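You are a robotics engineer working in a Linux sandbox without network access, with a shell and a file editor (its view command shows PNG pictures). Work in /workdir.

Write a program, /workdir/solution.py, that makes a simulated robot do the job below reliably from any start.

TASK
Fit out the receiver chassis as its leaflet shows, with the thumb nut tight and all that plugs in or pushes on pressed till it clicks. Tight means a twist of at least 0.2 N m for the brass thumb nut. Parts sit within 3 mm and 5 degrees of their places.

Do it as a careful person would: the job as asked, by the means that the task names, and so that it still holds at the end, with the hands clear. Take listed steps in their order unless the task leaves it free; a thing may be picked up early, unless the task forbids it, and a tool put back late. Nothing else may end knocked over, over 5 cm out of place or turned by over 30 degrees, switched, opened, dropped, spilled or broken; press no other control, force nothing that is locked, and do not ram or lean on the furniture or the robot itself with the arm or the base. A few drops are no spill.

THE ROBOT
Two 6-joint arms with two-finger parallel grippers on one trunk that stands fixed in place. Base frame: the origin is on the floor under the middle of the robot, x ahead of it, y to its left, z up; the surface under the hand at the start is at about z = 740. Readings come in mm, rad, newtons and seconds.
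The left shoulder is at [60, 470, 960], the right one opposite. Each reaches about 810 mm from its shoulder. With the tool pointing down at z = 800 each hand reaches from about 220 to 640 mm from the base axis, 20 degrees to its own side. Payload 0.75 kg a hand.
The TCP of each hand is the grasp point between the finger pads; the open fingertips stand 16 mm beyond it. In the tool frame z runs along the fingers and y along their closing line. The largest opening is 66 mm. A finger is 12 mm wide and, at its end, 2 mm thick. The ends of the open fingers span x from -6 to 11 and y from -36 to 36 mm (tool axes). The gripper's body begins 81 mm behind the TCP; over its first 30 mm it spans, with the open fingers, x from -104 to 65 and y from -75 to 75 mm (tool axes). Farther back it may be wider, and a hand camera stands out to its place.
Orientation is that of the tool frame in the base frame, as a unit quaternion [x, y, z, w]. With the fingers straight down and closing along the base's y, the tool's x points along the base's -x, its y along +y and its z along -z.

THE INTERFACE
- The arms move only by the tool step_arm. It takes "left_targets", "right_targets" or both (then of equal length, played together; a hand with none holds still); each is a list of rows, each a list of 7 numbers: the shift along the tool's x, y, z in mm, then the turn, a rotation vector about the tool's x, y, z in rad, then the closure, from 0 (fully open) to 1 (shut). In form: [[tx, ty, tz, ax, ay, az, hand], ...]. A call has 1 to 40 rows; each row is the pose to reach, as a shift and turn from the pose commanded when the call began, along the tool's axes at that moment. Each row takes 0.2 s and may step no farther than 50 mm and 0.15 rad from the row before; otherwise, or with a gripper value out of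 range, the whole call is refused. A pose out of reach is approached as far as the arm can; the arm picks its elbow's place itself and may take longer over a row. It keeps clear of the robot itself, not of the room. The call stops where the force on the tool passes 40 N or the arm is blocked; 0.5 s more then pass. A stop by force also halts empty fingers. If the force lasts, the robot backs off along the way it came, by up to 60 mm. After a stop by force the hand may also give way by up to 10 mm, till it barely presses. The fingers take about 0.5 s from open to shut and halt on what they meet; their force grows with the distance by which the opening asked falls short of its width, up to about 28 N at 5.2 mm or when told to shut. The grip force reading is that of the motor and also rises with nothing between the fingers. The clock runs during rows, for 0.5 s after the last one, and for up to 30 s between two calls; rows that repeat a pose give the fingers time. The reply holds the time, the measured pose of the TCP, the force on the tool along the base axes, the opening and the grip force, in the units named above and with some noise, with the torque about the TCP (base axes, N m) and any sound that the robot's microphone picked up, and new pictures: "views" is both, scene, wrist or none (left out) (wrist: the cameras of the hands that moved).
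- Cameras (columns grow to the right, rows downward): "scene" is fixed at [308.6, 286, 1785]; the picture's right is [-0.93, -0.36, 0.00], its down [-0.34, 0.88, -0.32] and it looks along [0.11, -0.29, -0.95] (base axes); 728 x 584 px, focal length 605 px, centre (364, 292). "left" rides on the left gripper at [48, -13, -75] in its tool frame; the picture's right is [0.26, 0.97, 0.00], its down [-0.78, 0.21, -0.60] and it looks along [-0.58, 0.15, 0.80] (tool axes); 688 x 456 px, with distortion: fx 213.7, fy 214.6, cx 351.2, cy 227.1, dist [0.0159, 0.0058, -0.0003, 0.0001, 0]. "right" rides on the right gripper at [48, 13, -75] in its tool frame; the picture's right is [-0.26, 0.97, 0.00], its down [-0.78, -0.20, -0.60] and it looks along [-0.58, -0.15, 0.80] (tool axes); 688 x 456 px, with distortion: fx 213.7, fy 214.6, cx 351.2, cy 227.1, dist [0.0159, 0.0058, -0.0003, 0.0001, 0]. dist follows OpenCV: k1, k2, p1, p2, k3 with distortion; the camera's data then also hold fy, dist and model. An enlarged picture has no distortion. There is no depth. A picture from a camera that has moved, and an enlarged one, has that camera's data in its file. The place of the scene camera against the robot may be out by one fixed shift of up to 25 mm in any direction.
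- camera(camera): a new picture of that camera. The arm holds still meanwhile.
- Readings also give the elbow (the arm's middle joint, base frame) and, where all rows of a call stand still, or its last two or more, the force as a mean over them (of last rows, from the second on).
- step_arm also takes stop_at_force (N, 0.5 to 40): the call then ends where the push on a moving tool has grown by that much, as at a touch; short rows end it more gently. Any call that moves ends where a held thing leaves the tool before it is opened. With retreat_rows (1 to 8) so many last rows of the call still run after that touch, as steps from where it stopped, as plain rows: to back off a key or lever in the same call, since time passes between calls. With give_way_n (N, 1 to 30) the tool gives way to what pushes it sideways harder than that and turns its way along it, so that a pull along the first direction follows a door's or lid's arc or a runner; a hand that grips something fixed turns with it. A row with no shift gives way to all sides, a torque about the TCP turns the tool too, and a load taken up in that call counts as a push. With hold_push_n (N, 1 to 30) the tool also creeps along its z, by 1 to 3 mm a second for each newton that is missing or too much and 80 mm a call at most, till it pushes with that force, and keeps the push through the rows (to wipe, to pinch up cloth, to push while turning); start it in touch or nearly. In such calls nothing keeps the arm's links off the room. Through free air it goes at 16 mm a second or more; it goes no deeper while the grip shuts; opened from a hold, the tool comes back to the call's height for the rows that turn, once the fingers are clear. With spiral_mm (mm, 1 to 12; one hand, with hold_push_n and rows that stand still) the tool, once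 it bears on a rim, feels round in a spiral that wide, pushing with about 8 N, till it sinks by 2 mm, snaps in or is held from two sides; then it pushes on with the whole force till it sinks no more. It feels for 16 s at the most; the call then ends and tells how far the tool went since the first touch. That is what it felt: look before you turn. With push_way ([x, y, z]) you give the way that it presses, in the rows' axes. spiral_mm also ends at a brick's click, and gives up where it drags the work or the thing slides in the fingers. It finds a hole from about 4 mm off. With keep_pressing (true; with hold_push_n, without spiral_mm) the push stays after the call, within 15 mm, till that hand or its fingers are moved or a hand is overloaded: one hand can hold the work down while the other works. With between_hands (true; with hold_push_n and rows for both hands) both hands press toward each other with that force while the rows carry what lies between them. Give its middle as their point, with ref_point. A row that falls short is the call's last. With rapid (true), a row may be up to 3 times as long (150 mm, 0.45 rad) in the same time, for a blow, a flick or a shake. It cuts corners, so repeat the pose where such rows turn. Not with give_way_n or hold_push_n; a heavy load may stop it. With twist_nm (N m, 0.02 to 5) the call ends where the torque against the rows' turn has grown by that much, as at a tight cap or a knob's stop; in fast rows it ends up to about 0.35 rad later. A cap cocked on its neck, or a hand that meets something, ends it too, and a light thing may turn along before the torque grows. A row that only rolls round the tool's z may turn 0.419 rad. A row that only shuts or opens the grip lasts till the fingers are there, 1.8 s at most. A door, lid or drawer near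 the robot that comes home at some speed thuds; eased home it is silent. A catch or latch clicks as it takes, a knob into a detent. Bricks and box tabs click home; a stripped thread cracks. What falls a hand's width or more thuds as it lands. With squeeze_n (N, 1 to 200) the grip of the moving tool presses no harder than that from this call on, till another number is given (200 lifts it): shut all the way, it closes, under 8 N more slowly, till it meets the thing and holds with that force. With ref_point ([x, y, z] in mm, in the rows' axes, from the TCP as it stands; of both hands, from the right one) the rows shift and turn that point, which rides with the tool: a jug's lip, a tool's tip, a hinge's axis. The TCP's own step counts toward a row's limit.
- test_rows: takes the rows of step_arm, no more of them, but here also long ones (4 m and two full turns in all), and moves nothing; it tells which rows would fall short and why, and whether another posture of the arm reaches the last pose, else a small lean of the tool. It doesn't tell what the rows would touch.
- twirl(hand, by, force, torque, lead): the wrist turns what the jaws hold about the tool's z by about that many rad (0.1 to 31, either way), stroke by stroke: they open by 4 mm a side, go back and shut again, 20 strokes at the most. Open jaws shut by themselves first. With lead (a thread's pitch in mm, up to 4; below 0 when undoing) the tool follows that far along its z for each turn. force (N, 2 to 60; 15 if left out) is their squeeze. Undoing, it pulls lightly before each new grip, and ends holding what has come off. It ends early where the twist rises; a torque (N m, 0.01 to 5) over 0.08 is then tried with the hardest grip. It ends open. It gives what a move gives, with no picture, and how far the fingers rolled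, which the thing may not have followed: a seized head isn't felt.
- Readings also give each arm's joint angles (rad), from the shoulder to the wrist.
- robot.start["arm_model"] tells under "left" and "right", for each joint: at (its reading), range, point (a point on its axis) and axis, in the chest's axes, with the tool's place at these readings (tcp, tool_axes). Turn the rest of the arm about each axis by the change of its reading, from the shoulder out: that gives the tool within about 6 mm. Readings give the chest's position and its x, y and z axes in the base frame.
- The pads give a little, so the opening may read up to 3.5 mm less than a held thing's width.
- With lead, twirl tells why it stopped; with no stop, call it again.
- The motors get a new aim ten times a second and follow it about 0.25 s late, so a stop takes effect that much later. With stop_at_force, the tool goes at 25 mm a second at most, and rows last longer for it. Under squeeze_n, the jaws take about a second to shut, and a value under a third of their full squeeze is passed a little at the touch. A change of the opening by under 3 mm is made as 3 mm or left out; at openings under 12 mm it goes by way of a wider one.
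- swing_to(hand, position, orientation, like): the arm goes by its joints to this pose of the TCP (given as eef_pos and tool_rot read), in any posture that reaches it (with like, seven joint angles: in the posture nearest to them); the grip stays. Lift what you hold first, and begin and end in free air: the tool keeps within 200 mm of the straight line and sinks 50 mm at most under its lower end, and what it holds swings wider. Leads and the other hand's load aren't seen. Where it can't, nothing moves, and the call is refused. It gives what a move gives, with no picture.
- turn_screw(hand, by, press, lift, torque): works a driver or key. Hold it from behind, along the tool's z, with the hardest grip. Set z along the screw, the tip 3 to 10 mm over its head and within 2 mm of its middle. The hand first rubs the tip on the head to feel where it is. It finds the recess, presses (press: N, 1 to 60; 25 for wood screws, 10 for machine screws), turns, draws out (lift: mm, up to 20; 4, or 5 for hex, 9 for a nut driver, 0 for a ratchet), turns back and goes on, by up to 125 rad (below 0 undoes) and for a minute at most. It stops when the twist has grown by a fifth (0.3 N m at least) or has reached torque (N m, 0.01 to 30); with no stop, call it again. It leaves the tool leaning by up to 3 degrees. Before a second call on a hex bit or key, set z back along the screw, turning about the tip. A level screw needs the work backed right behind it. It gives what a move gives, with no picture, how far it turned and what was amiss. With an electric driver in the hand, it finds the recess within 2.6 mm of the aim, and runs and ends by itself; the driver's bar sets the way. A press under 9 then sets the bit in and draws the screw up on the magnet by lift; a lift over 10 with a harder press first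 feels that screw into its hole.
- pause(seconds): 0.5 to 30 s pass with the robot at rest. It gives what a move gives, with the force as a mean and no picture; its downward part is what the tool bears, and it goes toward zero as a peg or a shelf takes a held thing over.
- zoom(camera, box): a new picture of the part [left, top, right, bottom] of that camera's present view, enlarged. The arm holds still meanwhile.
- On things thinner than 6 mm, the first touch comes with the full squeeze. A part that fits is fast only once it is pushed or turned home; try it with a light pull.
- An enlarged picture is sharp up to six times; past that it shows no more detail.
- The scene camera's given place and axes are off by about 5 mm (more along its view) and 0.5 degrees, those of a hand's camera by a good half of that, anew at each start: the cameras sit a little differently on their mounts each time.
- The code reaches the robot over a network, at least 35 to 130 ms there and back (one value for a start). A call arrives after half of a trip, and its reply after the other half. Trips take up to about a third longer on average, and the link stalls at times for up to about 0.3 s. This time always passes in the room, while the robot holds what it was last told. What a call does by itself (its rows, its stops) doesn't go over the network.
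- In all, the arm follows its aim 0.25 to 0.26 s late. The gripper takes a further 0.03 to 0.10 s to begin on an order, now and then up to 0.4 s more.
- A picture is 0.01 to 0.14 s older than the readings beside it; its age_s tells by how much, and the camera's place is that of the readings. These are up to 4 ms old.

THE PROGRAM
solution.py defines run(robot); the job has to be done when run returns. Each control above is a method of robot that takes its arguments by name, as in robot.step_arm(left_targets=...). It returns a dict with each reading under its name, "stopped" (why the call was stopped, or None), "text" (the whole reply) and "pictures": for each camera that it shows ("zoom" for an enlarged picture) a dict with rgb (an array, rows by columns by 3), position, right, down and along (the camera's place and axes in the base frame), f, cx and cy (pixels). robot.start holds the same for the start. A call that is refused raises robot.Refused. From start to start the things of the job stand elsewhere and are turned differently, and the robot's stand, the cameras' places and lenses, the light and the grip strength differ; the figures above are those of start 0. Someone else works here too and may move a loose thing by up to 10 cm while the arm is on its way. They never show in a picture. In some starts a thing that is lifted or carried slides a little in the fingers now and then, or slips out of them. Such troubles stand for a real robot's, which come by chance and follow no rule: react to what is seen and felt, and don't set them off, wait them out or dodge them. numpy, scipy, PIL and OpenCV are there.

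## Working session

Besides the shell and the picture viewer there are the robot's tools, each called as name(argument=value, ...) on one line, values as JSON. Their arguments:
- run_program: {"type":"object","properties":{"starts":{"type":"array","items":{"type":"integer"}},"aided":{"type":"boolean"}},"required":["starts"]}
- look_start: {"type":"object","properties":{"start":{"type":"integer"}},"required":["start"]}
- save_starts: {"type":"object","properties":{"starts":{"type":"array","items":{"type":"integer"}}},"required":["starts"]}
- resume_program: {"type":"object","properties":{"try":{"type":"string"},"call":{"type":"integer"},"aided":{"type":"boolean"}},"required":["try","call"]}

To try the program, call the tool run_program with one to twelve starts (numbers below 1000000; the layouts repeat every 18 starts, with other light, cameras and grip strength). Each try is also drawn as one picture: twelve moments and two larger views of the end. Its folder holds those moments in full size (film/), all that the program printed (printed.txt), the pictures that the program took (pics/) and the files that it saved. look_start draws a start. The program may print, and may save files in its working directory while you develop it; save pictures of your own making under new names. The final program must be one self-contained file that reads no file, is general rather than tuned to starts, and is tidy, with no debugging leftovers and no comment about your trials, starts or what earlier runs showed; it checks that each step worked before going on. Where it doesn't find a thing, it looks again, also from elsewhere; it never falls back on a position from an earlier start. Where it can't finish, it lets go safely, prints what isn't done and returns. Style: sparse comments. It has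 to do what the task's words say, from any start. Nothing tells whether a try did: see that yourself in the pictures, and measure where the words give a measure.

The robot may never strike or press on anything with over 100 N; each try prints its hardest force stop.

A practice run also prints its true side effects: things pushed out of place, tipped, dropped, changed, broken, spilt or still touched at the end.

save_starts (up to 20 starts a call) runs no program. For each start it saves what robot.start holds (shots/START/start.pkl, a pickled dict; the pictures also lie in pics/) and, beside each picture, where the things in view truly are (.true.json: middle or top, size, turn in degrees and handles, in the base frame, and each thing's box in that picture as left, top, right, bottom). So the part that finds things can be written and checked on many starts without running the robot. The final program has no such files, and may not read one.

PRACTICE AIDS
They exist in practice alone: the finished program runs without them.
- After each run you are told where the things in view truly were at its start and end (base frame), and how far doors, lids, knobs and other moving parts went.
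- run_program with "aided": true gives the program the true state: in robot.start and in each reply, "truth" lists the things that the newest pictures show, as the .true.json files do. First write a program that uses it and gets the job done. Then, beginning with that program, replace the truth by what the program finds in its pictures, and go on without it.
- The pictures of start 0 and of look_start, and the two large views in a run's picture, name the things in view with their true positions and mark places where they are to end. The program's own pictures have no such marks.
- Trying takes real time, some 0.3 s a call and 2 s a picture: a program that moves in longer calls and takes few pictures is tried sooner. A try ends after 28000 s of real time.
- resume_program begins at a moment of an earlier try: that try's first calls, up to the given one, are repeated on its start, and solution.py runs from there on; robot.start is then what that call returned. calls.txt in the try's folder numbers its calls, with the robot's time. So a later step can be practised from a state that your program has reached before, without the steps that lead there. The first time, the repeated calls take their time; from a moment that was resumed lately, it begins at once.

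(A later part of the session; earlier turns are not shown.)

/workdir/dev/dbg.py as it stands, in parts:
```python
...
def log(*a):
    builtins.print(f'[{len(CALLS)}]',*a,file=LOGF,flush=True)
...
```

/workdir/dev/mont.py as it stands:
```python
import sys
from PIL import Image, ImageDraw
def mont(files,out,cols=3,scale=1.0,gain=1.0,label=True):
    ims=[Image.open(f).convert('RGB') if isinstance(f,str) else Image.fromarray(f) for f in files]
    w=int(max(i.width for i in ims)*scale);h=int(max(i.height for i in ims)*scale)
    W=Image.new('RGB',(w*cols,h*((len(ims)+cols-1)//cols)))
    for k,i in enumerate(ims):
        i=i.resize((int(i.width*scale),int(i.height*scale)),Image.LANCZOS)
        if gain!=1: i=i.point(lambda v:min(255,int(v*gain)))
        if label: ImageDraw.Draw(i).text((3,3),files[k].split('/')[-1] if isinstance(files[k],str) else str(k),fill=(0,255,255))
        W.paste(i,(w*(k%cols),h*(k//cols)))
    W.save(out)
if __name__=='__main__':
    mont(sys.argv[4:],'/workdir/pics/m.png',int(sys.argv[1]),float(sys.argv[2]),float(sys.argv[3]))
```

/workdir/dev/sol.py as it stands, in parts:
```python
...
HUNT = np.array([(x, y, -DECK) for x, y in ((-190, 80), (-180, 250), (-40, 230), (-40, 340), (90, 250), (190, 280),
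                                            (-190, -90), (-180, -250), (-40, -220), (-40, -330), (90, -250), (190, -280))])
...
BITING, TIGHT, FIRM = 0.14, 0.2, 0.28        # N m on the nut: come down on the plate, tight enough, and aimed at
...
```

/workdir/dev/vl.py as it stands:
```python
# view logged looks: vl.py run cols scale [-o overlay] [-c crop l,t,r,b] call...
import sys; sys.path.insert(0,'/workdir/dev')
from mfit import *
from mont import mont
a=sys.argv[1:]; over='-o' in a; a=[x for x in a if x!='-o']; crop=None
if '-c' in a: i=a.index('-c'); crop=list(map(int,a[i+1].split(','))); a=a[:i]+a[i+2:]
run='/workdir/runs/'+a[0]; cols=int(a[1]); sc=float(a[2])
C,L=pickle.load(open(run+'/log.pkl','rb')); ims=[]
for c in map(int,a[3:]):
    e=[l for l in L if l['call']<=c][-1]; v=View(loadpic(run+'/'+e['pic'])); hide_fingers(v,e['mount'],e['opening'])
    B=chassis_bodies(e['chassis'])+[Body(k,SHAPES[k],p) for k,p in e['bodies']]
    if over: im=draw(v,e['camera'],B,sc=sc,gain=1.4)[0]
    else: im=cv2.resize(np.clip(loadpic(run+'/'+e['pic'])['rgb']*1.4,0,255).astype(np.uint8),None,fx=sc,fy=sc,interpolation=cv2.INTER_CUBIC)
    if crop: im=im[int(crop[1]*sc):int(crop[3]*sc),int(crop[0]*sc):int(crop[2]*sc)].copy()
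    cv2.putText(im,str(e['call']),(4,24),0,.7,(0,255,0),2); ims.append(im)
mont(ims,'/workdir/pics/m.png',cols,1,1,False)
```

run_program(starts=[19,26,31,25])

```text
start 19: the program ran to its end; ended at 1765 s after 932 calls; force stops 0; side effects: none; picture: runs/031_start19/film.png
truly, at the start (base frame, mm): ring transformer middle [395.0, 245.0, 754.0], turned -64.0 degrees; clamping plate middle [385.0, 346.0, 746.0], turned -72.0 degrees; brass thumb nut middle [467.0, 226.0, 747.0], turned -104.0 degrees; small black knob middle [314.0, -53.0, 749.0], turned -127.0 degrees; small black knob middle [502.0, -244.0, 749.0], turned -77.0 degrees; brown tuning knob middle [358.0, -212.0, 749.0], turned -77.0 degrees; cream voltage plug middle [496.0, 349.0, 758.0], turned -101.0 degrees; red coil middle [506.0, -178.0, 769.0], turned -52.0 degrees; yellow coil middle [576.0, -244.0, 769.0], turned -16.0 degrees; green coil middle [391.0, -153.0, 769.0], turned 47.0 degrees; copper coil can middle [577.0, -179.0, 775.0], turned 55.0 degrees; copper coil can middle [562.0, 311.0, 775.0], turned 92.0 degrees; big blue capacitor middle [578.0, 238.0, 778.0], turned 132.0 degrees; short clear tube middle [671.0, 271.0, 778.0], turned 146.0 degrees; short clear tube middle [635.0, -294.0, 778.0], turned -179.0 degrees; silver screening can middle [692.0, -110.0, 781.0], turned -66.0 degrees
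truly, at the end (base frame, mm): ring transformer middle [601.0, 136.0, 801.0], turned -7.0 degrees; clamping plate middle [601.0, 137.0, 821.0], turned -100.0 degrees; brass thumb nut middle [601.0, 137.0, 835.0], turned -137.0 degrees; small black knob middle [476.0, 1.0, 799.0], turned -112.0 degrees; small black knob middle [477.0, -51.0, 799.0], turned -59.0 degrees; brown tuning knob middle [477.0, -105.0, 799.0], turned -78.0 degrees; cream voltage plug middle [605.0, 71.0, 806.0], turned -144.0 degrees; red coil middle [477.0, 155.0, 817.0], turned -5.0 degrees; yellow coil middle [477.0, 107.0, 817.0], turned 63.0 degrees; green coil middle [478.0, 59.0, 817.0], turned 95.0 degrees; copper coil can middle [543.0, -56.0, 823.0], turned 66.0 degrees; copper coil can middle [542.0, 48.0, 823.0], turned 71.0 degrees; big blue capacitor middle [607.0, -45.0, 826.0], turned 154.0 degrees; short clear tube middle [542.0, -4.0, 826.0], turned 110.0 degrees; short clear tube middle [543.0, -108.0, 826.0], turned -159.0 degrees; silver screening can middle [542.0, -4.0, 828.0], turned -31.0 degrees

start 26: the program ran to its end; ended at 1915 s after 1051 calls; force stops 0; side effects: none; picture: runs/031_start26/film.png
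truly, at the start (base frame, mm): ring transformer middle [324.0, 50.0, 754.0], turned -111.0 degrees; clamping plate middle [381.0, 196.0, 746.0], turned -125.0 degrees; brass thumb nut middle [516.0, 118.0, 747.0], turned -107.0 degrees; small black knob middle [361.0, -192.0, 749.0], turned -95.0 degrees; small black knob middle [417.0, -333.0, 749.0], turned -53.0 degrees; brown tuning knob middle [317.0, -330.0, 749.0], turned -122.0 degrees; cream voltage plug middle [502.0, 211.0, 758.0], turned -105.0 degrees; red coil middle [508.0, -288.0, 769.0], turned -49.0 degrees; yellow coil middle [573.0, -379.0, 769.0], turned -23.0 degrees; green coil middle [484.0, -390.0, 769.0], turned -3.0 degrees; copper coil can middle [572.0, -294.0, 775.0], turned 61.0 degrees; copper coil can middle [580.0, 198.0, 775.0], turned 105.0 degrees; big blue capacitor middle [585.0, 136.0, 778.0], turned 135.0 degrees; short clear tube middle [703.0, 93.0, 778.0], turned -174.0 degrees; short clear tube middle [641.0, -365.0, 778.0], turned -134.0 degrees; silver screening can middle [694.0, -269.0, 781.0], turned -78.0 degrees
truly, at the end (base frame, mm): ring transformer middle [579.0, 52.0, 801.0], turned -28.0 degrees; clamping plate middle [579.0, 52.0, 821.0], turned 151.0 degrees; brass thumb nut middle [578.0, 52.0, 835.0], turned -69.0 degrees; small black knob middle [466.0, -94.0, 799.0], turned -95.0 degrees; small black knob middle [471.0, -146.0, 799.0], turned -25.0 degrees; brown tuning knob middle [477.0, -200.0, 799.0], turned -99.0 degrees; cream voltage plug middle [589.0, -13.0, 806.0], turned -170.0 degrees; red coil middle [453.0, 59.0, 817.0], turned 51.0 degrees; yellow coil middle [457.0, 12.0, 817.0], turned 37.0 degrees; green coil middle [462.0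, -36.0, 817.0], turned -7.0 degrees; copper coil can middle [538.0, -145.0, 823.0], turned 76.0 degrees; copper coil can middle [527.0, -42.0, 823.0], turned 117.0 degrees; big blue capacitor middle [600.0, -129.0, 826.0], turned 108.0 degrees; short clear tube middle [532.0, -93.0, 826.0], turned 147.0 degrees; short clear tube middle [543.0, -197.0, 826.0], turned -104.0 degrees; silver screening can middle [532.0, -93.0, 828.0], turned -42.0 degrees
plate: the plate sticks on its way down
The fingers slip on the nut at 0.18 N m: it may not be tight enough.
voltage plug: the voltage plug has slid in the fingers

start 31: the program ran to its end; ended at 1805 s after 895 calls; force stops 0; side effects: none; picture: runs/031_start31/film.png
truly, at the start (base frame, mm): ring transformer middle [400.0, 225.0, 754.0], turned -91.0 degrees; clamping plate middle [385.0, 331.0, 746.0], turned -105.0 degrees; brass thumb nut middle [527.0, 254.0, 747.0], turned -88.0 degrees; small black knob middle [406.0, -95.0, 749.0], turned -111.0 degrees; small black knob middle [408.0, -143.0, 749.0], turned -99.0 degrees; brown tuning knob middle [362.0, -275.0, 749.0], turned -73.0 degrees; cream voltage plug middle [464.0, 259.0, 758.0], turned -108.0 degrees; red coil middle [516.0, -194.0, 769.0], turned -59.0 degrees; yellow coil middle [578.0, -257.0, 769.0], turned -16.0 degrees; green coil middle [390.0, -201.0, 769.0], turned 48.0 degrees; copper coil can middle [579.0, -180.0, 775.0], turned 59.0 degrees; copper coil can middle [543.0, 352.0, 775.0], turned 87.0 degrees; big blue capacitor middle [579.0, 242.0, 778.0], turned 132.0 degrees; short clear tube middle [660.0, 248.0, 778.0], turned 140.0 degrees; short clear tube middle [636.0, -239.0, 778.0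], turned -162.0 degrees; silver screening can middle [697.0, -188.0, 781.0], turned -94.0 degrees
truly, at the end (base frame, mm): ring transformer middle [598.0, 139.0, 801.0], turned -117.0 degrees; clamping plate middle [597.0, 139.0, 821.0], turned -140.0 degrees; brass thumb nut middle [597.0, 139.0, 835.0], turned -85.0 degrees; small black knob middle [474.0, 2.0, 799.0], turned -93.0 degrees; small black knob middle [476.0, -50.0, 799.0], turned -119.0 degrees; brown tuning knob middle [477.0, -104.0, 799.0], turned -93.0 degrees; cream voltage plug middle [603.0, 73.0, 806.0], turned -48.0 degrees; red coil middle [473.0, 156.0, 817.0], turned -15.0 degrees; yellow coil middle [474.0, 108.0, 817.0], turned 64.0 degrees; green coil middle [475.0, 60.0, 817.0], turned 101.0 degrees; copper coil can middle [542.0, -55.0, 823.0], turned 71.0 degrees; copper coil can middle [539.0, 49.0, 823.0], turned 63.0 degrees; big blue capacitor middle [605.0, -43.0, 826.0], turned 111.0 degrees; short clear tube middle [541.0, -3.0, 826.0], turned 106.0 degrees; short clear tube middle [543.0, -107.0, 826.0], turned -147.0 degrees; silver screening can middle [541.0, -3.0, 828.0], turned -39.0 degrees
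black knob: the black knob isn't where it was

start 25: the program ran to its end; ended at 1794 s after 987 calls; force stops 0; side effects: none; picture: runs/031_start25/film.png
truly, at the start (base frame, mm): ring transformer middle [433.0, 241.0, 754.0], turned -100.0 degrees; clamping plate middle [345.0, 250.0, 746.0], turned -59.0 degrees; brass thumb nut middle [507.0, 247.0, 747.0], turned -116.0 degrees; small black knob middle [420.0, -183.0, 749.0], turned -128.0 degrees; small black knob middle [332.0, -133.0, 749.0], turned -125.0 degrees; brown tuning knob middle [352.0, -224.0, 749.0], turned -52.0 degrees; cream voltage plug middle [477.0, 318.0, 758.0], turned -111.0 degrees; red coil middle [391.0, -102.0, 769.0], turned -37.0 degrees; yellow coil middle [581.0, -256.0, 769.0], turned -17.0 degrees; green coil middle [507.0, -261.0, 769.0], turned 0.0 degrees; copper coil can middle [582.0, -192.0, 775.0], turned 63.0 degrees; copper coil can middle [586.0, 299.0, 775.0], turned 96.0 degrees; big blue capacitor middle [578.0, 238.0, 778.0], turned 132.0 degrees; short clear tube middle [643.0, 234.0, 778.0], turned 169.0 degrees; short clear tube middle [643.0, -262.0, 778.0], turned -152.0 degrees; silver screening can middle [696.0, -200.0, 781.0], turned -80.0 degrees
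truly, at the end (base frame, mm): ring transformer middle [598.0, 137.0, 801.0], turned -49.0 degrees; clamping plate middle [597.0, 138.0, 821.0], turned -11.0 degrees; brass thumb nut middle [598.0, 138.0, 835.0], turned -63.0 degrees; small black knob middle [475.0, -51.0, 799.0], turned -121.0 degrees; small black knob middle [474.0, 1.0, 799.0], turned -109.0 degrees; brown tuning knob middle [476.0, -105.0, 799.0], turned -3.0 degrees; cream voltage plug middle [603.0, 72.0, 806.0], turned -143.0 degrees; red coil middle [473.0, 155.0, 817.0], turned -14.0 degrees; yellow coil middle [474.0, 107.0, 817.0], turned 64.0 degrees; green coil middle [475.0, 59.0, 817.0], turned 56.0 degrees; copper coil can middle [541.0, -56.0, 823.0], turned 76.0 degrees; copper coil can middle [539.0, 48.0, 823.0], turned 75.0 degrees; big blue capacitor middle [605.0, -44.0, 826.0], turned 175.0 degrees; short clear tube middle [540.0, -4.0, 826.0], turned 148.0 degrees; short clear tube middle [542.0, -108.0, 826.0], turned -134.0 degrees; silver screening can middle [540.0, -4.0, 828.0], turned -37.0 degrees
```

```bash
cd /workdir; cat > dev/sm.sh <<'E'
# summary of runs NNN*
for d in /workdir/runs/$1*; do echo "#### $d"; sed 's/  */ /g; s/\[ /[/g; s/ \]/]/g' $d/log.txt | grep "PRINT\|STARTNUT\|CHASSIS\|TOPPRESS\|SURVEY\|HUNT\|TIGHT\|TORQUE\|END\|stopped\|REFUSED\|thud\|crack\|SLID" | cut -c1-${2:-170}; echo "snaps $(grep -c 'heard: snap' $d/log.txt) done $(grep -c DONE $d/log.txt)"; grep -A12 Traceback $d/printed.txt | tail -5; done
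E
sh dev/sm.sh 031
```

```text
#### /workdir/runs/031_start19
[12] SURVEY [549. 16.5] -0.009 missing [] weak []
[96] STARTNUT 12.4
[107] STARTNUT 6.4
[235] TORQUE 11 6 6 3 8 5 7 4 4 2 4 4 3 0 8 9 7 1
[245] TORQUE 5 10 13 8 11 11
[254] TORQUE 8 9 9 12 10 11
[267] TORQUE 3 4 7 9 21 (12) 16
[292] TORQUE 23 (19) 16 30 (24) 29 (24) 24 (20) 21 (15)
[310] TORQUE 12 3 11 27 (16) 30 (20) 35 (21)
[340] TORQUE 30 (22) 44 (26) 37 (23) 32 (21) 24 (15) 26 (18)
[362] TORQUE 10 21 38 (28) 41 (30) 44 (31) 39 (30)
[375] TORQUE 31 (21) 21 19 15 0 4
[399] TORQUE 22 30 (19) 42 (27) 39 (25) 30 (25) 33 (26)
[421] TORQUE 0 11 29 (23) 33 (25) 31 (27) 29 (25)
[421] TIGHT 0.25 207 grip 33.8
[655] look l ov 0.66 ch 0.66/338 d 0.9 5 CHASSIS [0.7 0.2 11.4] | held 0.72/122 [0.2 0.2 0.8] [8. 5.]
[657] look l ov 0.64 ch 0.66/171 d 0.2 3 CHASSIS [0.9 0.9 -9.8] | held 0.72/121 [0.2 -0. 0.8] [7. -1.]
[932] END t [1765.2] cpu 58
snaps 17 done 20
#### /workdir/runs/031_start25
[12] SURVEY [544.5 24.] 0.000 missing [] weak []
[234] TORQUE 10 4 3 8 11 4 1 3 6 8 2 2 1 5 3 8 4 2
[243] TORQUE 11 8 6 9 7 11
[254] TORQUE 3 4 10 7 5 7
[263] TORQUE 10 7 5 10 9 12
[277] TORQUE 6 9 9 4 10 8
[287] TORQUE 8 9 9 6 15 6
[297] TORQUE 5 9 6 5 8 13
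[297] TIGHT 0.11 85 grip 27.5
[320] TORQUE 7 5 8 6 7 5 8 13 5 1 5 4 2 1 0 6 6 3
[329] TORQUE 18 13 20 7 11 11
[348] TORQUE 19 20 25 (18) 22 (16) 24 (14) 13
[372] TORQUE 35 (23) 28 (17) 36 (22) 33 (24) 32 (20) 21
[394] TORQUE 22 27 (20) 31 (23) 33 (26) 29 (24) 24
[395] look l ov 0.67 ch 0.68/426 d 1.1 4 CHASSIS [-0.9 -0.3 24.2] | nut 0.69/61 d [-3.6 1.1 0.7]
[408] TORQUE 27 (20) 22 12 11 10 18
[436] TORQUE 27 (17) 35 (22) 26 (18) 22 (15) 24 (19) 24 (18)
[461] TORQUE 13 25 (20) 37 (30) 27 (21) 46 (30) 36 (28)
[474] TORQUE 24 23 22 15 5 9
[499] TORQUE 19 28 (22) 34 (21) 30 (22) 37 (24) 29 (22)
[499] TIGHT 0.23 200 grip 27.7
[611] TOPPRESS voltage plug
[987] END t [1794.5] cpu 55
snaps 17 done 20
#### /workdir/runs/031_start26
[12] SURVEY [552. -78.] 0.000 missing [] weak []
[78] PRINT plate: the plate sticks on its way down
[96] SURVEY [551.6 -77.5] 0.003 missing [] weak []
[213] look l ov 0.74 ch 0.72/328 d 0.5 2 CHASSIS [-1.4 0.1 18.8] | nut 0.64/65 d [-3.5 1.2 -0.2]
[261] look l ov 0.74 ch 0.75/346 d 0.3 1 CHASSIS [-1.2 0.9 15.2] | nut 0.70/59 d [-2.9 1.7 -0.2]
[290] look l ov 0.72 ch 0.70/361 d 0.4 1 CHASSIS [-1.5 0.4 15.4] | nut 0.57/63 d [-3.2 1.2 -0.1]
[309] * stopped in row 21 (left hand): the torque grew by the amount asked; the commanded pose is now the measured one
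[330] TORQUE 10 8 10 7 9 7 8 9 4 5 2 4 7 4 5 9 5 4
[352] TORQUE 8 25 (21) 31 (22) 32 (23) 27 (20) 10
[353] look l ov 0.71 ch 0.70/436 d 1.5 4 CHASSIS [-2.8 2.8 9.7] | nut 0.60/57 d [-3.9 3.4 -0.1]
[374] TORQUE 14 28 (22) 20 (19) 37 (21) 17 31 (17)
[390] TORQUE 16 26 (19) 22 (19) 18 19 14
[412] TORQUE 25 (21) 35 (27) 13 23 (19) 24 (19) 21
[421] TORQUE 15 15 12 13 15 18
[438] TORQUE 0 8 15 13 26 (15) 31 (23)
[439] look l ov 0.72 ch 0.69/372 d 1.9 2 CHASSIS [-2.2 2.1 16.8] | nut 0.67/58 d [-4.2 3. 0.]
[461] TORQUE 27 (21) 34 (25) 17 26 (21) 29 (22) 16
[474] TORQUE 13 11 9 10 15 30 (12)
[489] TORQUE 18 3 15 19 15 21 (20)
[490] look l ov 0.74 ch 0.70/367 d 1.6 1 CHASSIS [-1.8 2. 15.2] | nut 0.67/57 d [-3.6 2.8 0.]
[509] TORQUE 34 (26) 27 (23) 32 (24) 15 19 21
[509] TIGHT 0.18 199 grip 33.9
[510] PRINT The fingers slip on the nut at 0.18 N m: it may not be tight enough.
[595] look l ov 0.69 ch 0.73/494 d 0.6 4 CHASSIS [-2.3 1.4 10.2] | held 0.26/119 [-1.1 0.3 0.] [3. 86.] REHOLD
[597] PRINT voltage plug: the voltage plug has slid in the fingers
[621] SURVEY [538.4 -66.5] 0.101 missing [] weak []
[947] TOPPRESS screen
[1051] END t [1915.0] cpu 92
snaps 17 done 20
#### /workdir/runs/031_start31
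[12] SURVEY [550.5 25.5] 0.000 missing [] weak []
[228] TORQUE 6 8 6 6 9 6 4 6 7 5 7 4 3 6 3 4 6 6
[238] TORQUE 14 14 15 3 11 9
[250] TORQUE 10 8 11 8 12 12
[269] TORQUE 13 12 15 19 (17) 26 (20) 30 (20)
[285] TORQUE 23 (20) 23 (18) 16 10 6 9
[315] TORQUE 28 (23) 33 (27) 26 (25) 41 (23) 31 (20) 24 (15)
[327] TORQUE 28 (20) 18 18 10 3 -3
[344] TORQUE 43 (30) 34 (26) 16 21 20 19
[368] TORQUE 22 14 18 30 (21) 32 (23) 33 (21)
[369] look l ov 0.64 ch 0.66/590 d 1.1 3 CHASSIS [-1.1 0.7 14.8] | nut 0.73/58 d [-2.8 1.6 0.6]
[384] TORQUE 26 (19) 27 (19) 23 14 13 2
[406] TORQUE 42 (25) 35 (28) 35 (24) 30 (26) 15 14
[406] TIGHT 0.24 197 grip 33.7
[408] PRINT black knob: the black knob isn't where it was
[421] SURVEY [547.5 27.8] 0.023 missing [] weak []
[761] TOPPRESS screen
[895] END t [1805.3] cpu 71
snaps 17 done 20
```

```bash
cd /workdir; cat > dev/lr.sh <<'E'
# lr.sh RUNDIR from to
sed 's/  */ /g; s/\[ /[/g; s/ \]/]/g' /workdir/runs/$1/log.txt | awk -F'[][]' -v a=$2 -v b=$3 '$2>=a && $2<=b' | cut -c1-${4:-190}
E
sh dev/lr.sh 031_start26 12 150; echo ...;  sh dev/lr.sh 031_start26 585 650
```

```text
[12] SURVEY [552. -78.] 0.000 missing [] weak []
[14] look l ov 0.73 ch 0.69/533 d 9.2 30
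[15] look l ov 0.72 ch 0.71/544 d 0.8 3
[16] look l ov 0.67 ch 0.64/491 d 0.3 4
[17] look l ov 0.68 ch 0.68/523 d 0.8 3
[20] look r ov 0.74 ch 0.74/688 d 13.7 63
[21] look r ov 0.74 ch 0.74/576 d 0.8 7
[22] look r ov 0.73 ch 0.76/755 d 0.7 3
[23] look r ov 0.72 ch 0.73/426 d 0.8 2
[23] ===== transformer post left t40 -40 +20 c3 [332.9 47.3 740.] [612.5 31.8 787.]
[27] look l ov 0.72 ch 0.74/55 d 1.3 7 | transformer 0.73/199 d [0. 0.2 -0.]
[28] settle 1 [0.4 0.4 -2.2]
[29] look l ov 0.68 ch 0.00/0 d 0.3 1 | transformer 0.68/191 d [0.3 0.3 -0.]
[33] settle 4 [0.8 0.1 0.3]
[34] jaws F [1.2 -1.6 0.3] op 53.8 tcp [333.4 50.6 770.3]
[35] look l ov 0.70 ch 0.75/24 d 0.2 0 | held 0.67/171 [0. 0.1 0.] [-3. -7.]
[36] look l ov 0.72 ch 0.76/300 d 0.9 3 | held 0.71/171 [-0.2 0.1 -0.] [-6. -1.]
[37] look l ov 0.70 ch 0.71/294 d 0.5 2 | held 0.65/168 [-0.1 0.1 -0.1] [-6. -2.]
[43] settle 6 [0.3 -0.7 1.7]
[48] lower (19.0) n 5 [-0.8 -0.6 18.2] [-3.3 4.2 -2.]
[53] lower (0.0) n 5 [0.1 -0.4 -0.2] [-2.9 1.9 1.7]
[54] jaws F [-3.4 4. 0.4] op 65.8 tcp [610.9 31.7 818.7]
[55] look l ov 0.69 ch 0.68/443 d 0.5 1 | transformer 0.73/171 d [0.4 -0.4 -0.1]
[55] DONE transformer post 32
[55] ===== plate post left t40 +30 +0 c22 [391.2 192.9 740.] [612.5 31.8 815.]
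[56] look l ov 0.72 ch 0.61/3 d 1.4 9 | plate 0.70/70 d [-0.9 0.4 0.]
[56] settle 0 [-1. -1.2 -1.1]
[57] look l ov 0.66 ch 0.00/0 d 0.3 1 | plate 0.50/79 d [-2. 0.5 0.]
[58] settle 1 [-0.1 0.6 -0.7]
[59] jaws F [-1.2 3.6 2.6] op 16.3 tcp [386.1 194.6 760.9]
[60] look l ov 0.69 ch 0.72/27 d 0.1 2 | held 0.49/56 [1.1 0. -0.1] [-3. 10.]
[61] look l ov 0.63 ch 0.66/530 d 0.5 5 | held 0.83/56 [1.6 0. -0.1] [0. 10.]
[62] look l ov 0.63 ch 0.64/619 d 0.3 2 | held 0.72/57 [1.4 -0.1 -0.1] [-3. -0.]
[68] settle 6 [-0.1 0.3 1.2]
[73] lower (19.5) n 5 [0.1 -0.3 19.1] [-1.8 0.5 2.8]
[78] lower (0.0) n 5 [0.7 -1.1 14.7] [-1.4 0.5 7.4]
[78] PRINT plate: the plate sticks on its way down
[79] look l ov 0.76 ch 0.74/38 d 0.4 5 | held 0.55/57 [1.1 -0.2 -0.] [-1. 7.] REHOLD
[80] look l ov 0.84 ch 0.94/9 d 0.6 2 | held 0.46/57 [0.2 0.5 -0.7] [1. -64.] REHOLD
[81] lower (-1.5) n 1 [1.7 -1.5 -1.] [-0.5 3.3 6.3]
[82] jaws F [-0.5 1.2 0.5] op 29.2 tcp [361.6 23.1 760.8]
[83] look l ov 0.68 ch 0.64/29 d 0.1 1 | plate 0.64/71 d [-1.6 0.4 -0.]
[96] SURVEY [551.6 -77.5] 0.003 missing [] weak []
[96] ===== plate post left t40 +30 +0 c25 [361.2 19.2 740.] [611.7 32.5 815.]
[98] look l ov 0.65 ch 0.69/59 d 0.4 3 | plate 0.61/71 d [-0.8 0.6 -0.]
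[100] settle 2 [-1.1 1. -4.5]
[101] look l ov 0.63 ch 0.79/40 d 0.2 2 | plate 0.56/70 d [-1.4 0.6 0.]
[102] settle 1 [-0.7 -0.1 0.2]
[103] jaws F [-1. 1.7 2.1] op 16.3 tcp [356.4 21. 762.1]
[104] look l ov 0.70 ch 0.71/41 d 0.2 2 | held 0.60/58 [1.4 0.1 0.2] [-3. 9.]
[105] look l ov 0.63 ch 0.66/520 d 0.6 4 | held 0.87/57 [1.8 0. 0.] [0. 11.]
[106] look l ov 0.63 ch 0.67/561 d 0.5 2 | held 0.75/57 [1.8 -0. 0.1] [0. 9.]
[110] settle 4 [0.2 -0. -2.]
[116] lower (19.5) n 6 [1.1 -1.1 22.6] [-8.8 5.8 6.9]
[118] look l ov 0.62 ch 0.64/614 d 0.2 2 | held 0.45/58 [2.7 0.1 -0.1] [5. 96.] REHOLD
[125] settle 7 [0.6 0.1 1.]
[130] lower (19.5) n 5 [-0.7 -0.3 19.] [-3.1 1.6 1.4]
[135] lower (0.0) n 5 [0.4 -0.6 -0.2] [-6.3 4.7 4.9]
[136] jaws F [-1.7 1. 0.8] op 29.2 tcp [607.6 35.6 836.6]
[137] look l ov 0.67 ch 0.70/621 d 0.2 2 | plate 0.72/68 d [0.1 -0.5 0.3]
[137] DONE plate post 41
[137] ===== nut post left t35 -20 +0 c13 [525.2 114.2 740.] [611.7 32.5 827.]
[138] look l ov 0.74 ch 0.71/104 d 0.6 1 | nut 0.70/49 d [-0.3 0.7 0.]
[138] settle 0 [0.9 1.1 1.4]
[139] look l ov 0.65 ch 0.63/83 d 0.3 2 | nut 0.48/57 d [-0.3 0.6 0.]
[142] settle 3 [0.9 -0.1 -0.9]
[143] jaws F [-1.3 0.8 2.] op 23.7 tcp [524.7 116.7 761.6]
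[144] look l ov 0.77 ch 0.72/59 d 0.3 2 | held 0.41/35 [5.6 0.4 -1.7] [1. 38.] REHOLD
[145] look l ov 0.69 ch 0.71/337 d 0.5 3 | held 0.75/32 [-0.4 -0. 0.4] [-0. -37.]
[146] look l ov 0.69 ch 0.69/402 d 0.3 1 | held 0.74/32 [-0.4 -0. 0.3] [-2. -37.]
[146] settle 0 [-0.1 -0.1 1.1]
...
[586] look l ov 0.72 ch 0.72/35 d 1.7 3 | voltage plug 0.61/115 d [-0.1 -0.3 -0.]
[587] settle 1 [-0.4 0. -0.1]
[588] look l ov 0.65 ch 0.00/0 d 0.3 1 | voltage plug 0.56/145 d [-0.2 0.2 0.]
[592] settle 4 [-0.5 -0. 0.6]
[593] jaws F [-1.1 0.7 2.] op 24.4 tcp [507.9 207. 781.1]
[594] look l ov 0.75 ch 0.71/21 d 0.3 2 | held 0.50/117 [-0.1 -0.1 0.6] [-3. -1.]
[595] look l ov 0.69 ch 0.73/494 d 0.6 4 CHASSIS [-2.3 1.4 10.2] | held 0.26/119 [-1.1 0.3 0.] [3. 86.] REHOLD
[597] look l ov 0.64 ch 0.67/502 d 0.2 3 | held 0.29/124 [-4.2 -0.1 2.3] [-1. -171.] REHOLD
[597] PRINT voltage plug: the voltage plug has slid in the fingers
[599] look l ov 0.70 ch 0.73/76 d 1.1 2 | held 0.36/116 [2.4 -0.1 -1.8] [-5. 91.] REHOLD
[601] look l ov 0.65 ch 0.68/56 d 0.3 2 | held 0.39/121 [2.3 -0. -0.4] [-1. -8.] REHOLD
[606] lower (-1.5) n 5 [1.4 -2.5 0.1] [-3.8 4.6 11.]
[607] jaws F [1.1 -0.1 -0.2] op 36.3 tcp [361.4 0.1 781.]
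[608] look l ov 0.61 ch 0.71/103 d 0.3 2 | voltage plug 0.54/120 d [-0.4 -0.2 -0.]
[621] SURVEY [538.4 -66.5] 0.101 missing [] weak []
[621] ===== voltage plug volts right t35 -30 +0 c1 [361.3 -1.7 740.] [597.6 -16.3 788.]
[623] look r ov 0.74 ch 0.75/231 d 3.2 6 | voltage plug 0.66/94 d [-0.2 0.1 -0.]
[623] settle 0 [-1.2 1.2 1.8]
[624] look r ov 0.66 ch 0.75/160 d 0.4 1 | voltage plug 0.50/119 d [0. -0. -0.]
[626] settle 2 [0.1 0. 1.3]
[627] jaws F [-1. -1.5 2.7] op 24.6 tcp [359.7 -2.6 782.3]
[628] look r ov 0.74 ch 0.73/182 d 0.4 1 | held 0.37/91 [-2.6 0.1 1.] [1. -79.] REHOLD
[629] look r ov 0.66 ch 0.65/401 d 1.2 3 | held 0.58/94 [0.2 -0.1 -0.1] [-1. 11.]
[630] look r ov 0.65 ch 0.64/398 d 0.4 1 | held 0.51/87 [0.3 -0.1 -0.1] [-0. 6.]
[636] settle 6 [-0.8 0.7 -1.3]
[642] lower (7.0) n 6 [1.3 0.8 4.1] [-2.9 -0.7 4.6]
[645] lower (2.3) n 3 [1.4 1. 3.9] [-6.2 -5.4 8.4]
[646] bear 4 F [-4.9 -3.1 13.5] op 24.6 foot [599. -15.2 791.7] lean [-13. -8.]
[647] bear 7 F [1.7 2.7 17.4] op 24.6 foot [599.2 -15.3 791.4] lean [-15. -10.]
[648] bear 10 F [3.5 3.8 18.2] op 24.6 foot [599.2 -15.3 791.2] lean [-14. -9.]
[649] * heard: snap
[649] bear 13 F [-3.8 -2.1 21.4] op 24.6 foot [596.9 -16.9 785.7] lean [-3. 3.]
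[650] bear 0 F [-9.8 -7.7 5.8] op 24.6 foot [596.4 -17.5 786.2] lean [3. 9.]
```

```bash
cd /workdir; python3 dev/vl.py 031_start26 3 2.4 -c 250,100,470,330 594 595 597 628 629 630; cp pics/m.png pics/m1.png; python3 dev/vl.py 031_start26 3 2.4 -o -c 250,100,470,330 594 595 597 628 629 630
```

```text
(no output)
```

View /workdir/pics/m.png

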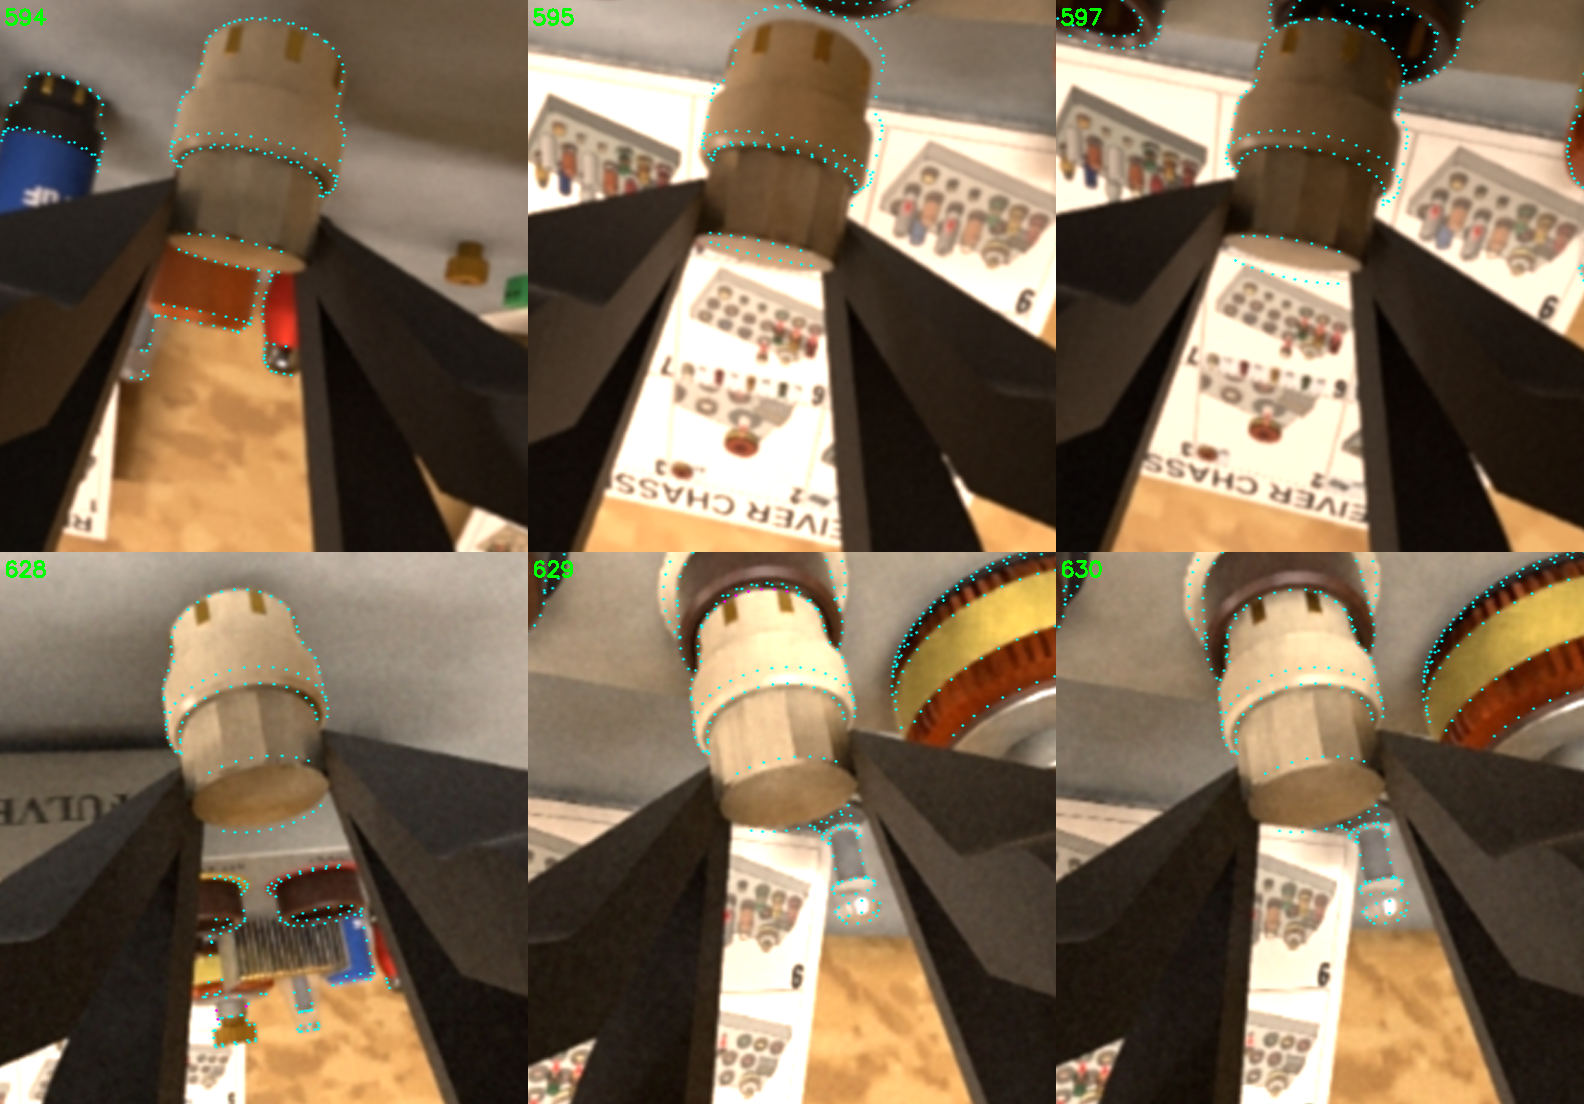

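```bash
cd /workdir; python3 dev/vl.py 031_start26 4 3.2 -o -c 290,170,430,310 138 139 144 145 146 57 60 61; grep -h -A8 "===== nut" runs/031*/log.txt | grep "look" | cut -c1-130
```

```text
[79] look l ov 0.73 ch 0.74/125 d 0.4 1 | nut 0.67/49 d [0.  0.4 0. ]
[81] look l ov 0.73 ch 0.78/59 d 0.2 3 | nut 0.71/56 d [0.  0.5 0. ]
[84] look l ov 0.73 ch 0.73/78 d 0.4 3 | held 0.46/31 [ 1.2 -0.2  0.9] [-1. -9.]
[85] look l ov 0.73 ch 0.74/333 d 0.6 4 | held 0.68/30 [ 1.2 -0.2  0.9] [  1. -20.]
[86] look l ov 0.72 ch 0.75/362 d 0.4 2 | held 0.67/31 [ 1.1 -0.2  0.9] [ 0. -6.]
[84] look l ov 0.67 ch 0.65/110 d 0.2 2 | nut 0.68/50 d [-0.2  0.6  0. ]
[86] look l ov 0.75 ch 0.70/92 d 0.3 2 | nut 0.73/56 d [-0.1 -0.1  0. ]
[89] look l ov 0.65 ch 0.72/63 d 0.3 2 | held 0.58/34 [ 0.1 -0.   0.1] [-0. -8.]
[90] look l ov 0.73 ch 0.73/306 d 0.3 4 | held 0.67/33 [ 0.1 -0.  -0. ] [1. 1.]
[91] look l ov 0.71 ch 0.71/331 d 0.4 1 | held 0.68/33 [ 0.2 -0.  -0. ] [ 2. -3.]
[138] look l ov 0.74 ch 0.71/104 d 0.6 1 | nut 0.70/49 d [-0.3  0.7  0. ]
[139] look l ov 0.65 ch 0.63/83 d 0.3 2 | nut 0.48/57 d [-0.3  0.6  0. ]
[144] look l ov 0.77 ch 0.72/59 d 0.3 2 | held 0.41/35 [ 5.6  0.4 -1.7] [ 1. 38.] REHOLD
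[145] look l ov 0.69 ch 0.71/337 d 0.5 3 | held 0.75/32 [-0.4 -0.   0.4] [ -0. -37.]
[146] look l ov 0.69 ch 0.69/402 d 0.3 1 | held 0.74/32 [-0.4 -0.   0.3] [ -2. -37.]
[80] look l ov 0.67 ch 0.57/52 d 0.5 3 | nut 0.75/48 d [-0.5 -0.   0. ]
[81] look l ov 0.69 ch 0.49/12 d 0.3 1 | nut 0.56/57 d [ 0.1 -0.1  0. ]
[86] look l ov 0.65 ch 0.64/128 d 0.2 1 | held 0.84/34 [-0.7  0.  -0.1] [  2. -20.]
[87] look l ov 0.70 ch 0.73/378 d 0.7 6 | held 0.88/33 [-0.7  0.1 -0.2] [2. 7.]
[88] look l ov 0.71 ch 0.72/377 d 0.3 1 | held 0.80/34 [-0.7  0.1 -0.2] [-0. -1.]
```

View /workdir/pics/m.png

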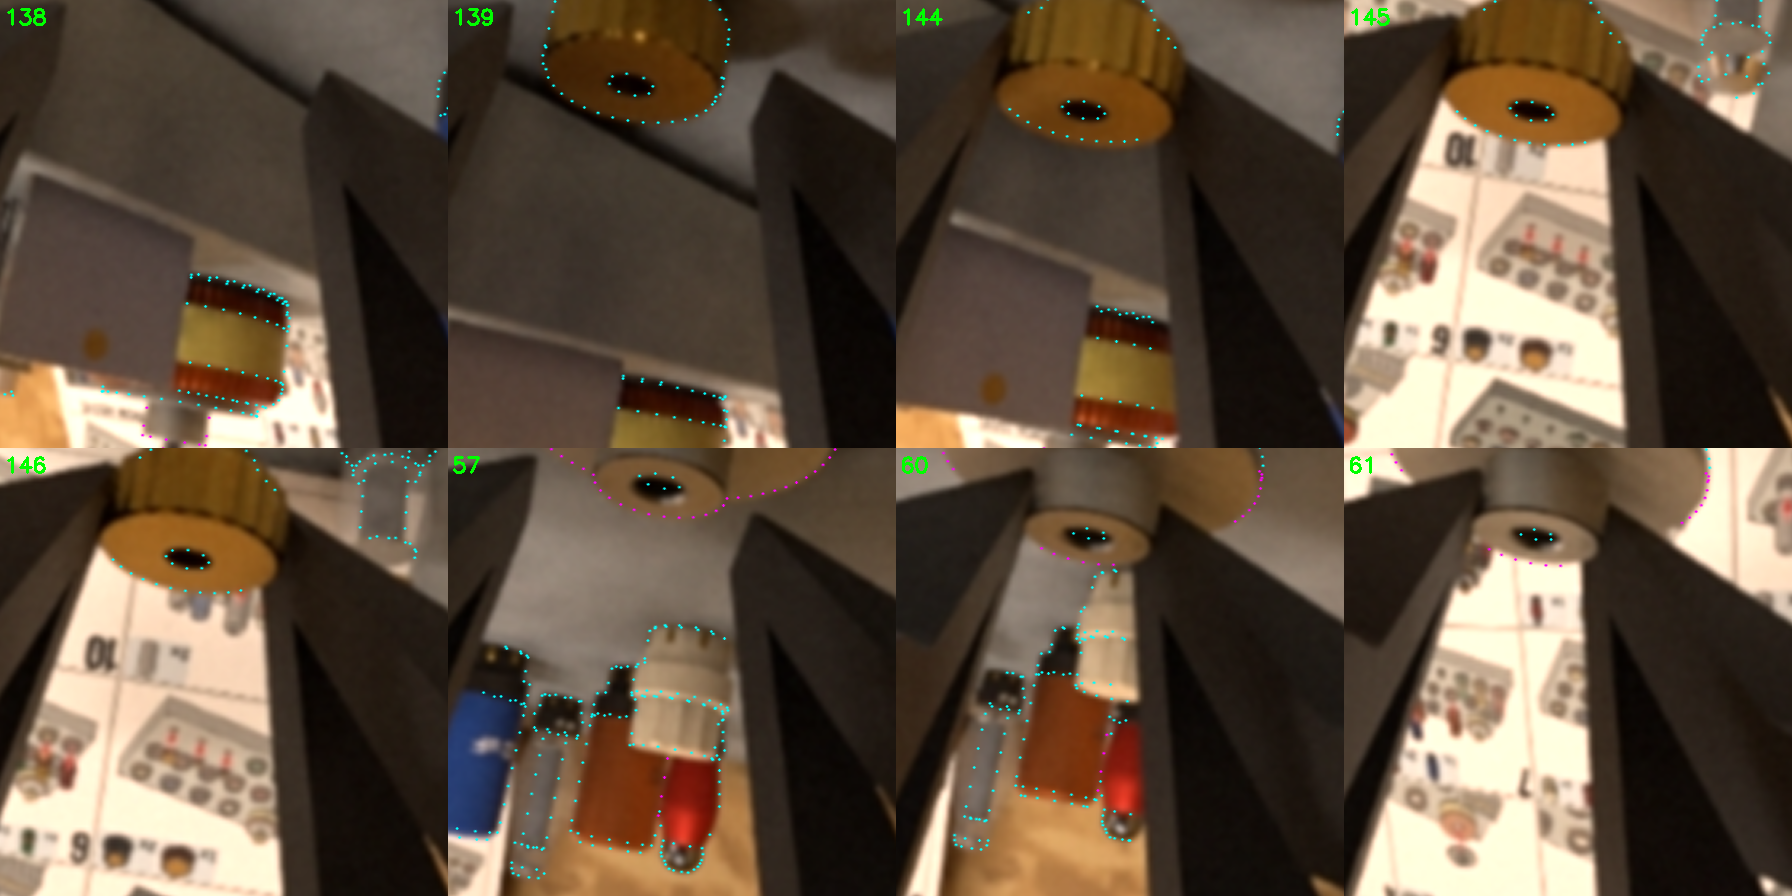

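```bash
cd /workdir; sh dev/lr.sh 031_start26 146 175; echo; sh dev/lr.sh 031_start19 86 112;  echo; sh dev/lr.sh 031_start25 91 103; echo; sh dev/lr.sh 031_start31 88 100
```

```text
[146] look l ov 0.69 ch 0.69/402 d 0.3 1 | held 0.74/32 [-0.4 -0. 0.3] [-2. -37.]
[146] settle 0 [-0.1 -0.1 1.1]
[151] lower (7.5) n 5 [2.5 0.2 6.4] [1.4 -0.8 1.5]
[152] jaws F [2.6 -2.3 1.6] op 35.6 tcp [607.2 33.9 852.3]
[153] look l ov 0.75 ch 0.72/372 d 0.1 1 | nut 0.74/56 d [-0. 0. -0.5]
[154] settle 1 [0.6 0.7 -0.9]
[154] h 5.9
[155] jaws F [-2.7 3.7 1.] op 23.0 tcp [610. 32.6 846.3]
[157] bear 0 F [-0.3 1.4 1.4] op 21.6 tcp [611.8 31.5 844.2]
[158] jaws F [-3.4 2.3 0.9] op 37.7 tcp [612.2 31. 845.4]
[159] look l ov 0.73 ch 0.71/375 d 0.5 1 | nut 0.63/48 d [-0. 0. -0.1]
[160] settle 1 [-0.2 -0.1 -1.5]
[160] h 5.8
[161] jaws F [-5.5 8.4 0.2] op 22.8 tcp [609.4 32.8 845.8]
[163] bear 0 F [2.3 0. 5.2] op 22.8 tcp [611.6 34.2 845.]
[164] jaws F [0.8 -0.1 0.] op 37.5 tcp [611.5 34.2 845.2]
[165] look l ov 0.73 ch 0.70/375 d 0.3 1 | nut 0.58/49 d [-0. 0. -0.2]
[169] settle 4 [-0.5 -0.3 -1.9]
[169] h 5.6
[170] jaws F [6.6 -6.3 -0.1] op 22.8 tcp [608.9 32.2 845.1]
[172] bear 0 F [-5.1 3. -0.3] op 22.8 tcp [610.6 34. 844.8]
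[173] jaws F [-0.7 0. 0.3] op 37.7 tcp [610.6 34. 844.9]
[174] look l ov 0.76 ch 0.74/326 d 0.1 1 | nut 0.76/53 d [0. -0. -0.3]

[86] look l ov 0.72 ch 0.75/362 d 0.4 2 | held 0.67/31 [1.1 -0.2 0.9] [0. -6.]
[89] settle 3 [0.3 -0.4 -1.1]
[94] lower (7.5) n 5 [2.1 -1. 12.3] [-4.3 4.1 6.8]
[96] bear 0 F [4.1 -1. 5.3] op 23.0 foot [610.6 121.4 839.4] lean [-5. 15.]
[96] STARTNUT 12.4
[98] look l ov 0.72 ch 0.75/358 d 0.1 1 | held 0.71/31 [1.2 -0.2 0.8] [-0. -4.]
[100] settle 2 [-0.4 0.5 0.9]
[105] lower (7.5) n 5 [0.3 -0.9 11.3] [-7.8 5.7 10.9]
[107] bear 0 F [-9.8 6. 3.4] op 22.8 foot [611.9 123.4 833.4] lean [-1. 6.]
[107] STARTNUT 6.4
[108] jaws F [5.6 -2.3 0.7] op 34.8 tcp [612.8 124.8 855.1]
[109] look l ov 0.73 ch 0.73/424 d 1.0 2 | nut 0.71/59 d [-0.1 0.1 -0.3]
[110] settle 1 [0.7 0.6 -0.9]
[110] h 6.1
[111] jaws F [-3.5 3.9 0.7] op 23.2 tcp [610.6 126.1 848.]

[91] look l ov 0.71 ch 0.71/331 d 0.4 1 | held 0.68/33 [0.2 -0. -0.] [2. -3.]
[98] settle 7 [-0.5 -1.1 0.1]
[103] lower (7.5) n 5 [-0.5 0.1 6.5] [-7.8 3.9 1.9]

[88] look l ov 0.71 ch 0.72/377 d 0.3 1 | held 0.80/34 [-0.7 0.1 -0.2] [-0. -1.]
[89] settle 1 [-0.4 -0.5 0.6]
[94] lower (7.5) n 5 [-0.6 0.2 6.2] [-5.7 5.1 1.1]
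[95] jaws F [-7.5 4.4 -0.7] op 35.0 tcp [609.4 134.8 854.7]
[96] look l ov 0.67 ch 0.67/377 d 0.3 2 | nut 0.81/59 d [-0.1 -0. -0.3]
[96] settle 0 [-0.6 -0.3 0.6]
[96] h 5.9
[97] jaws F [-3.4 2.3 2.1] op 23.8 tcp [609.8 134.8 849.1]
[99] bear 0 F [2. 0.4 2.3] op 23.8 tcp [610.4 136.4 848.5]
[100] jaws F [2.5 -0.5 -0.9] op 37.6 tcp [611.7 136.7 848.2]
```

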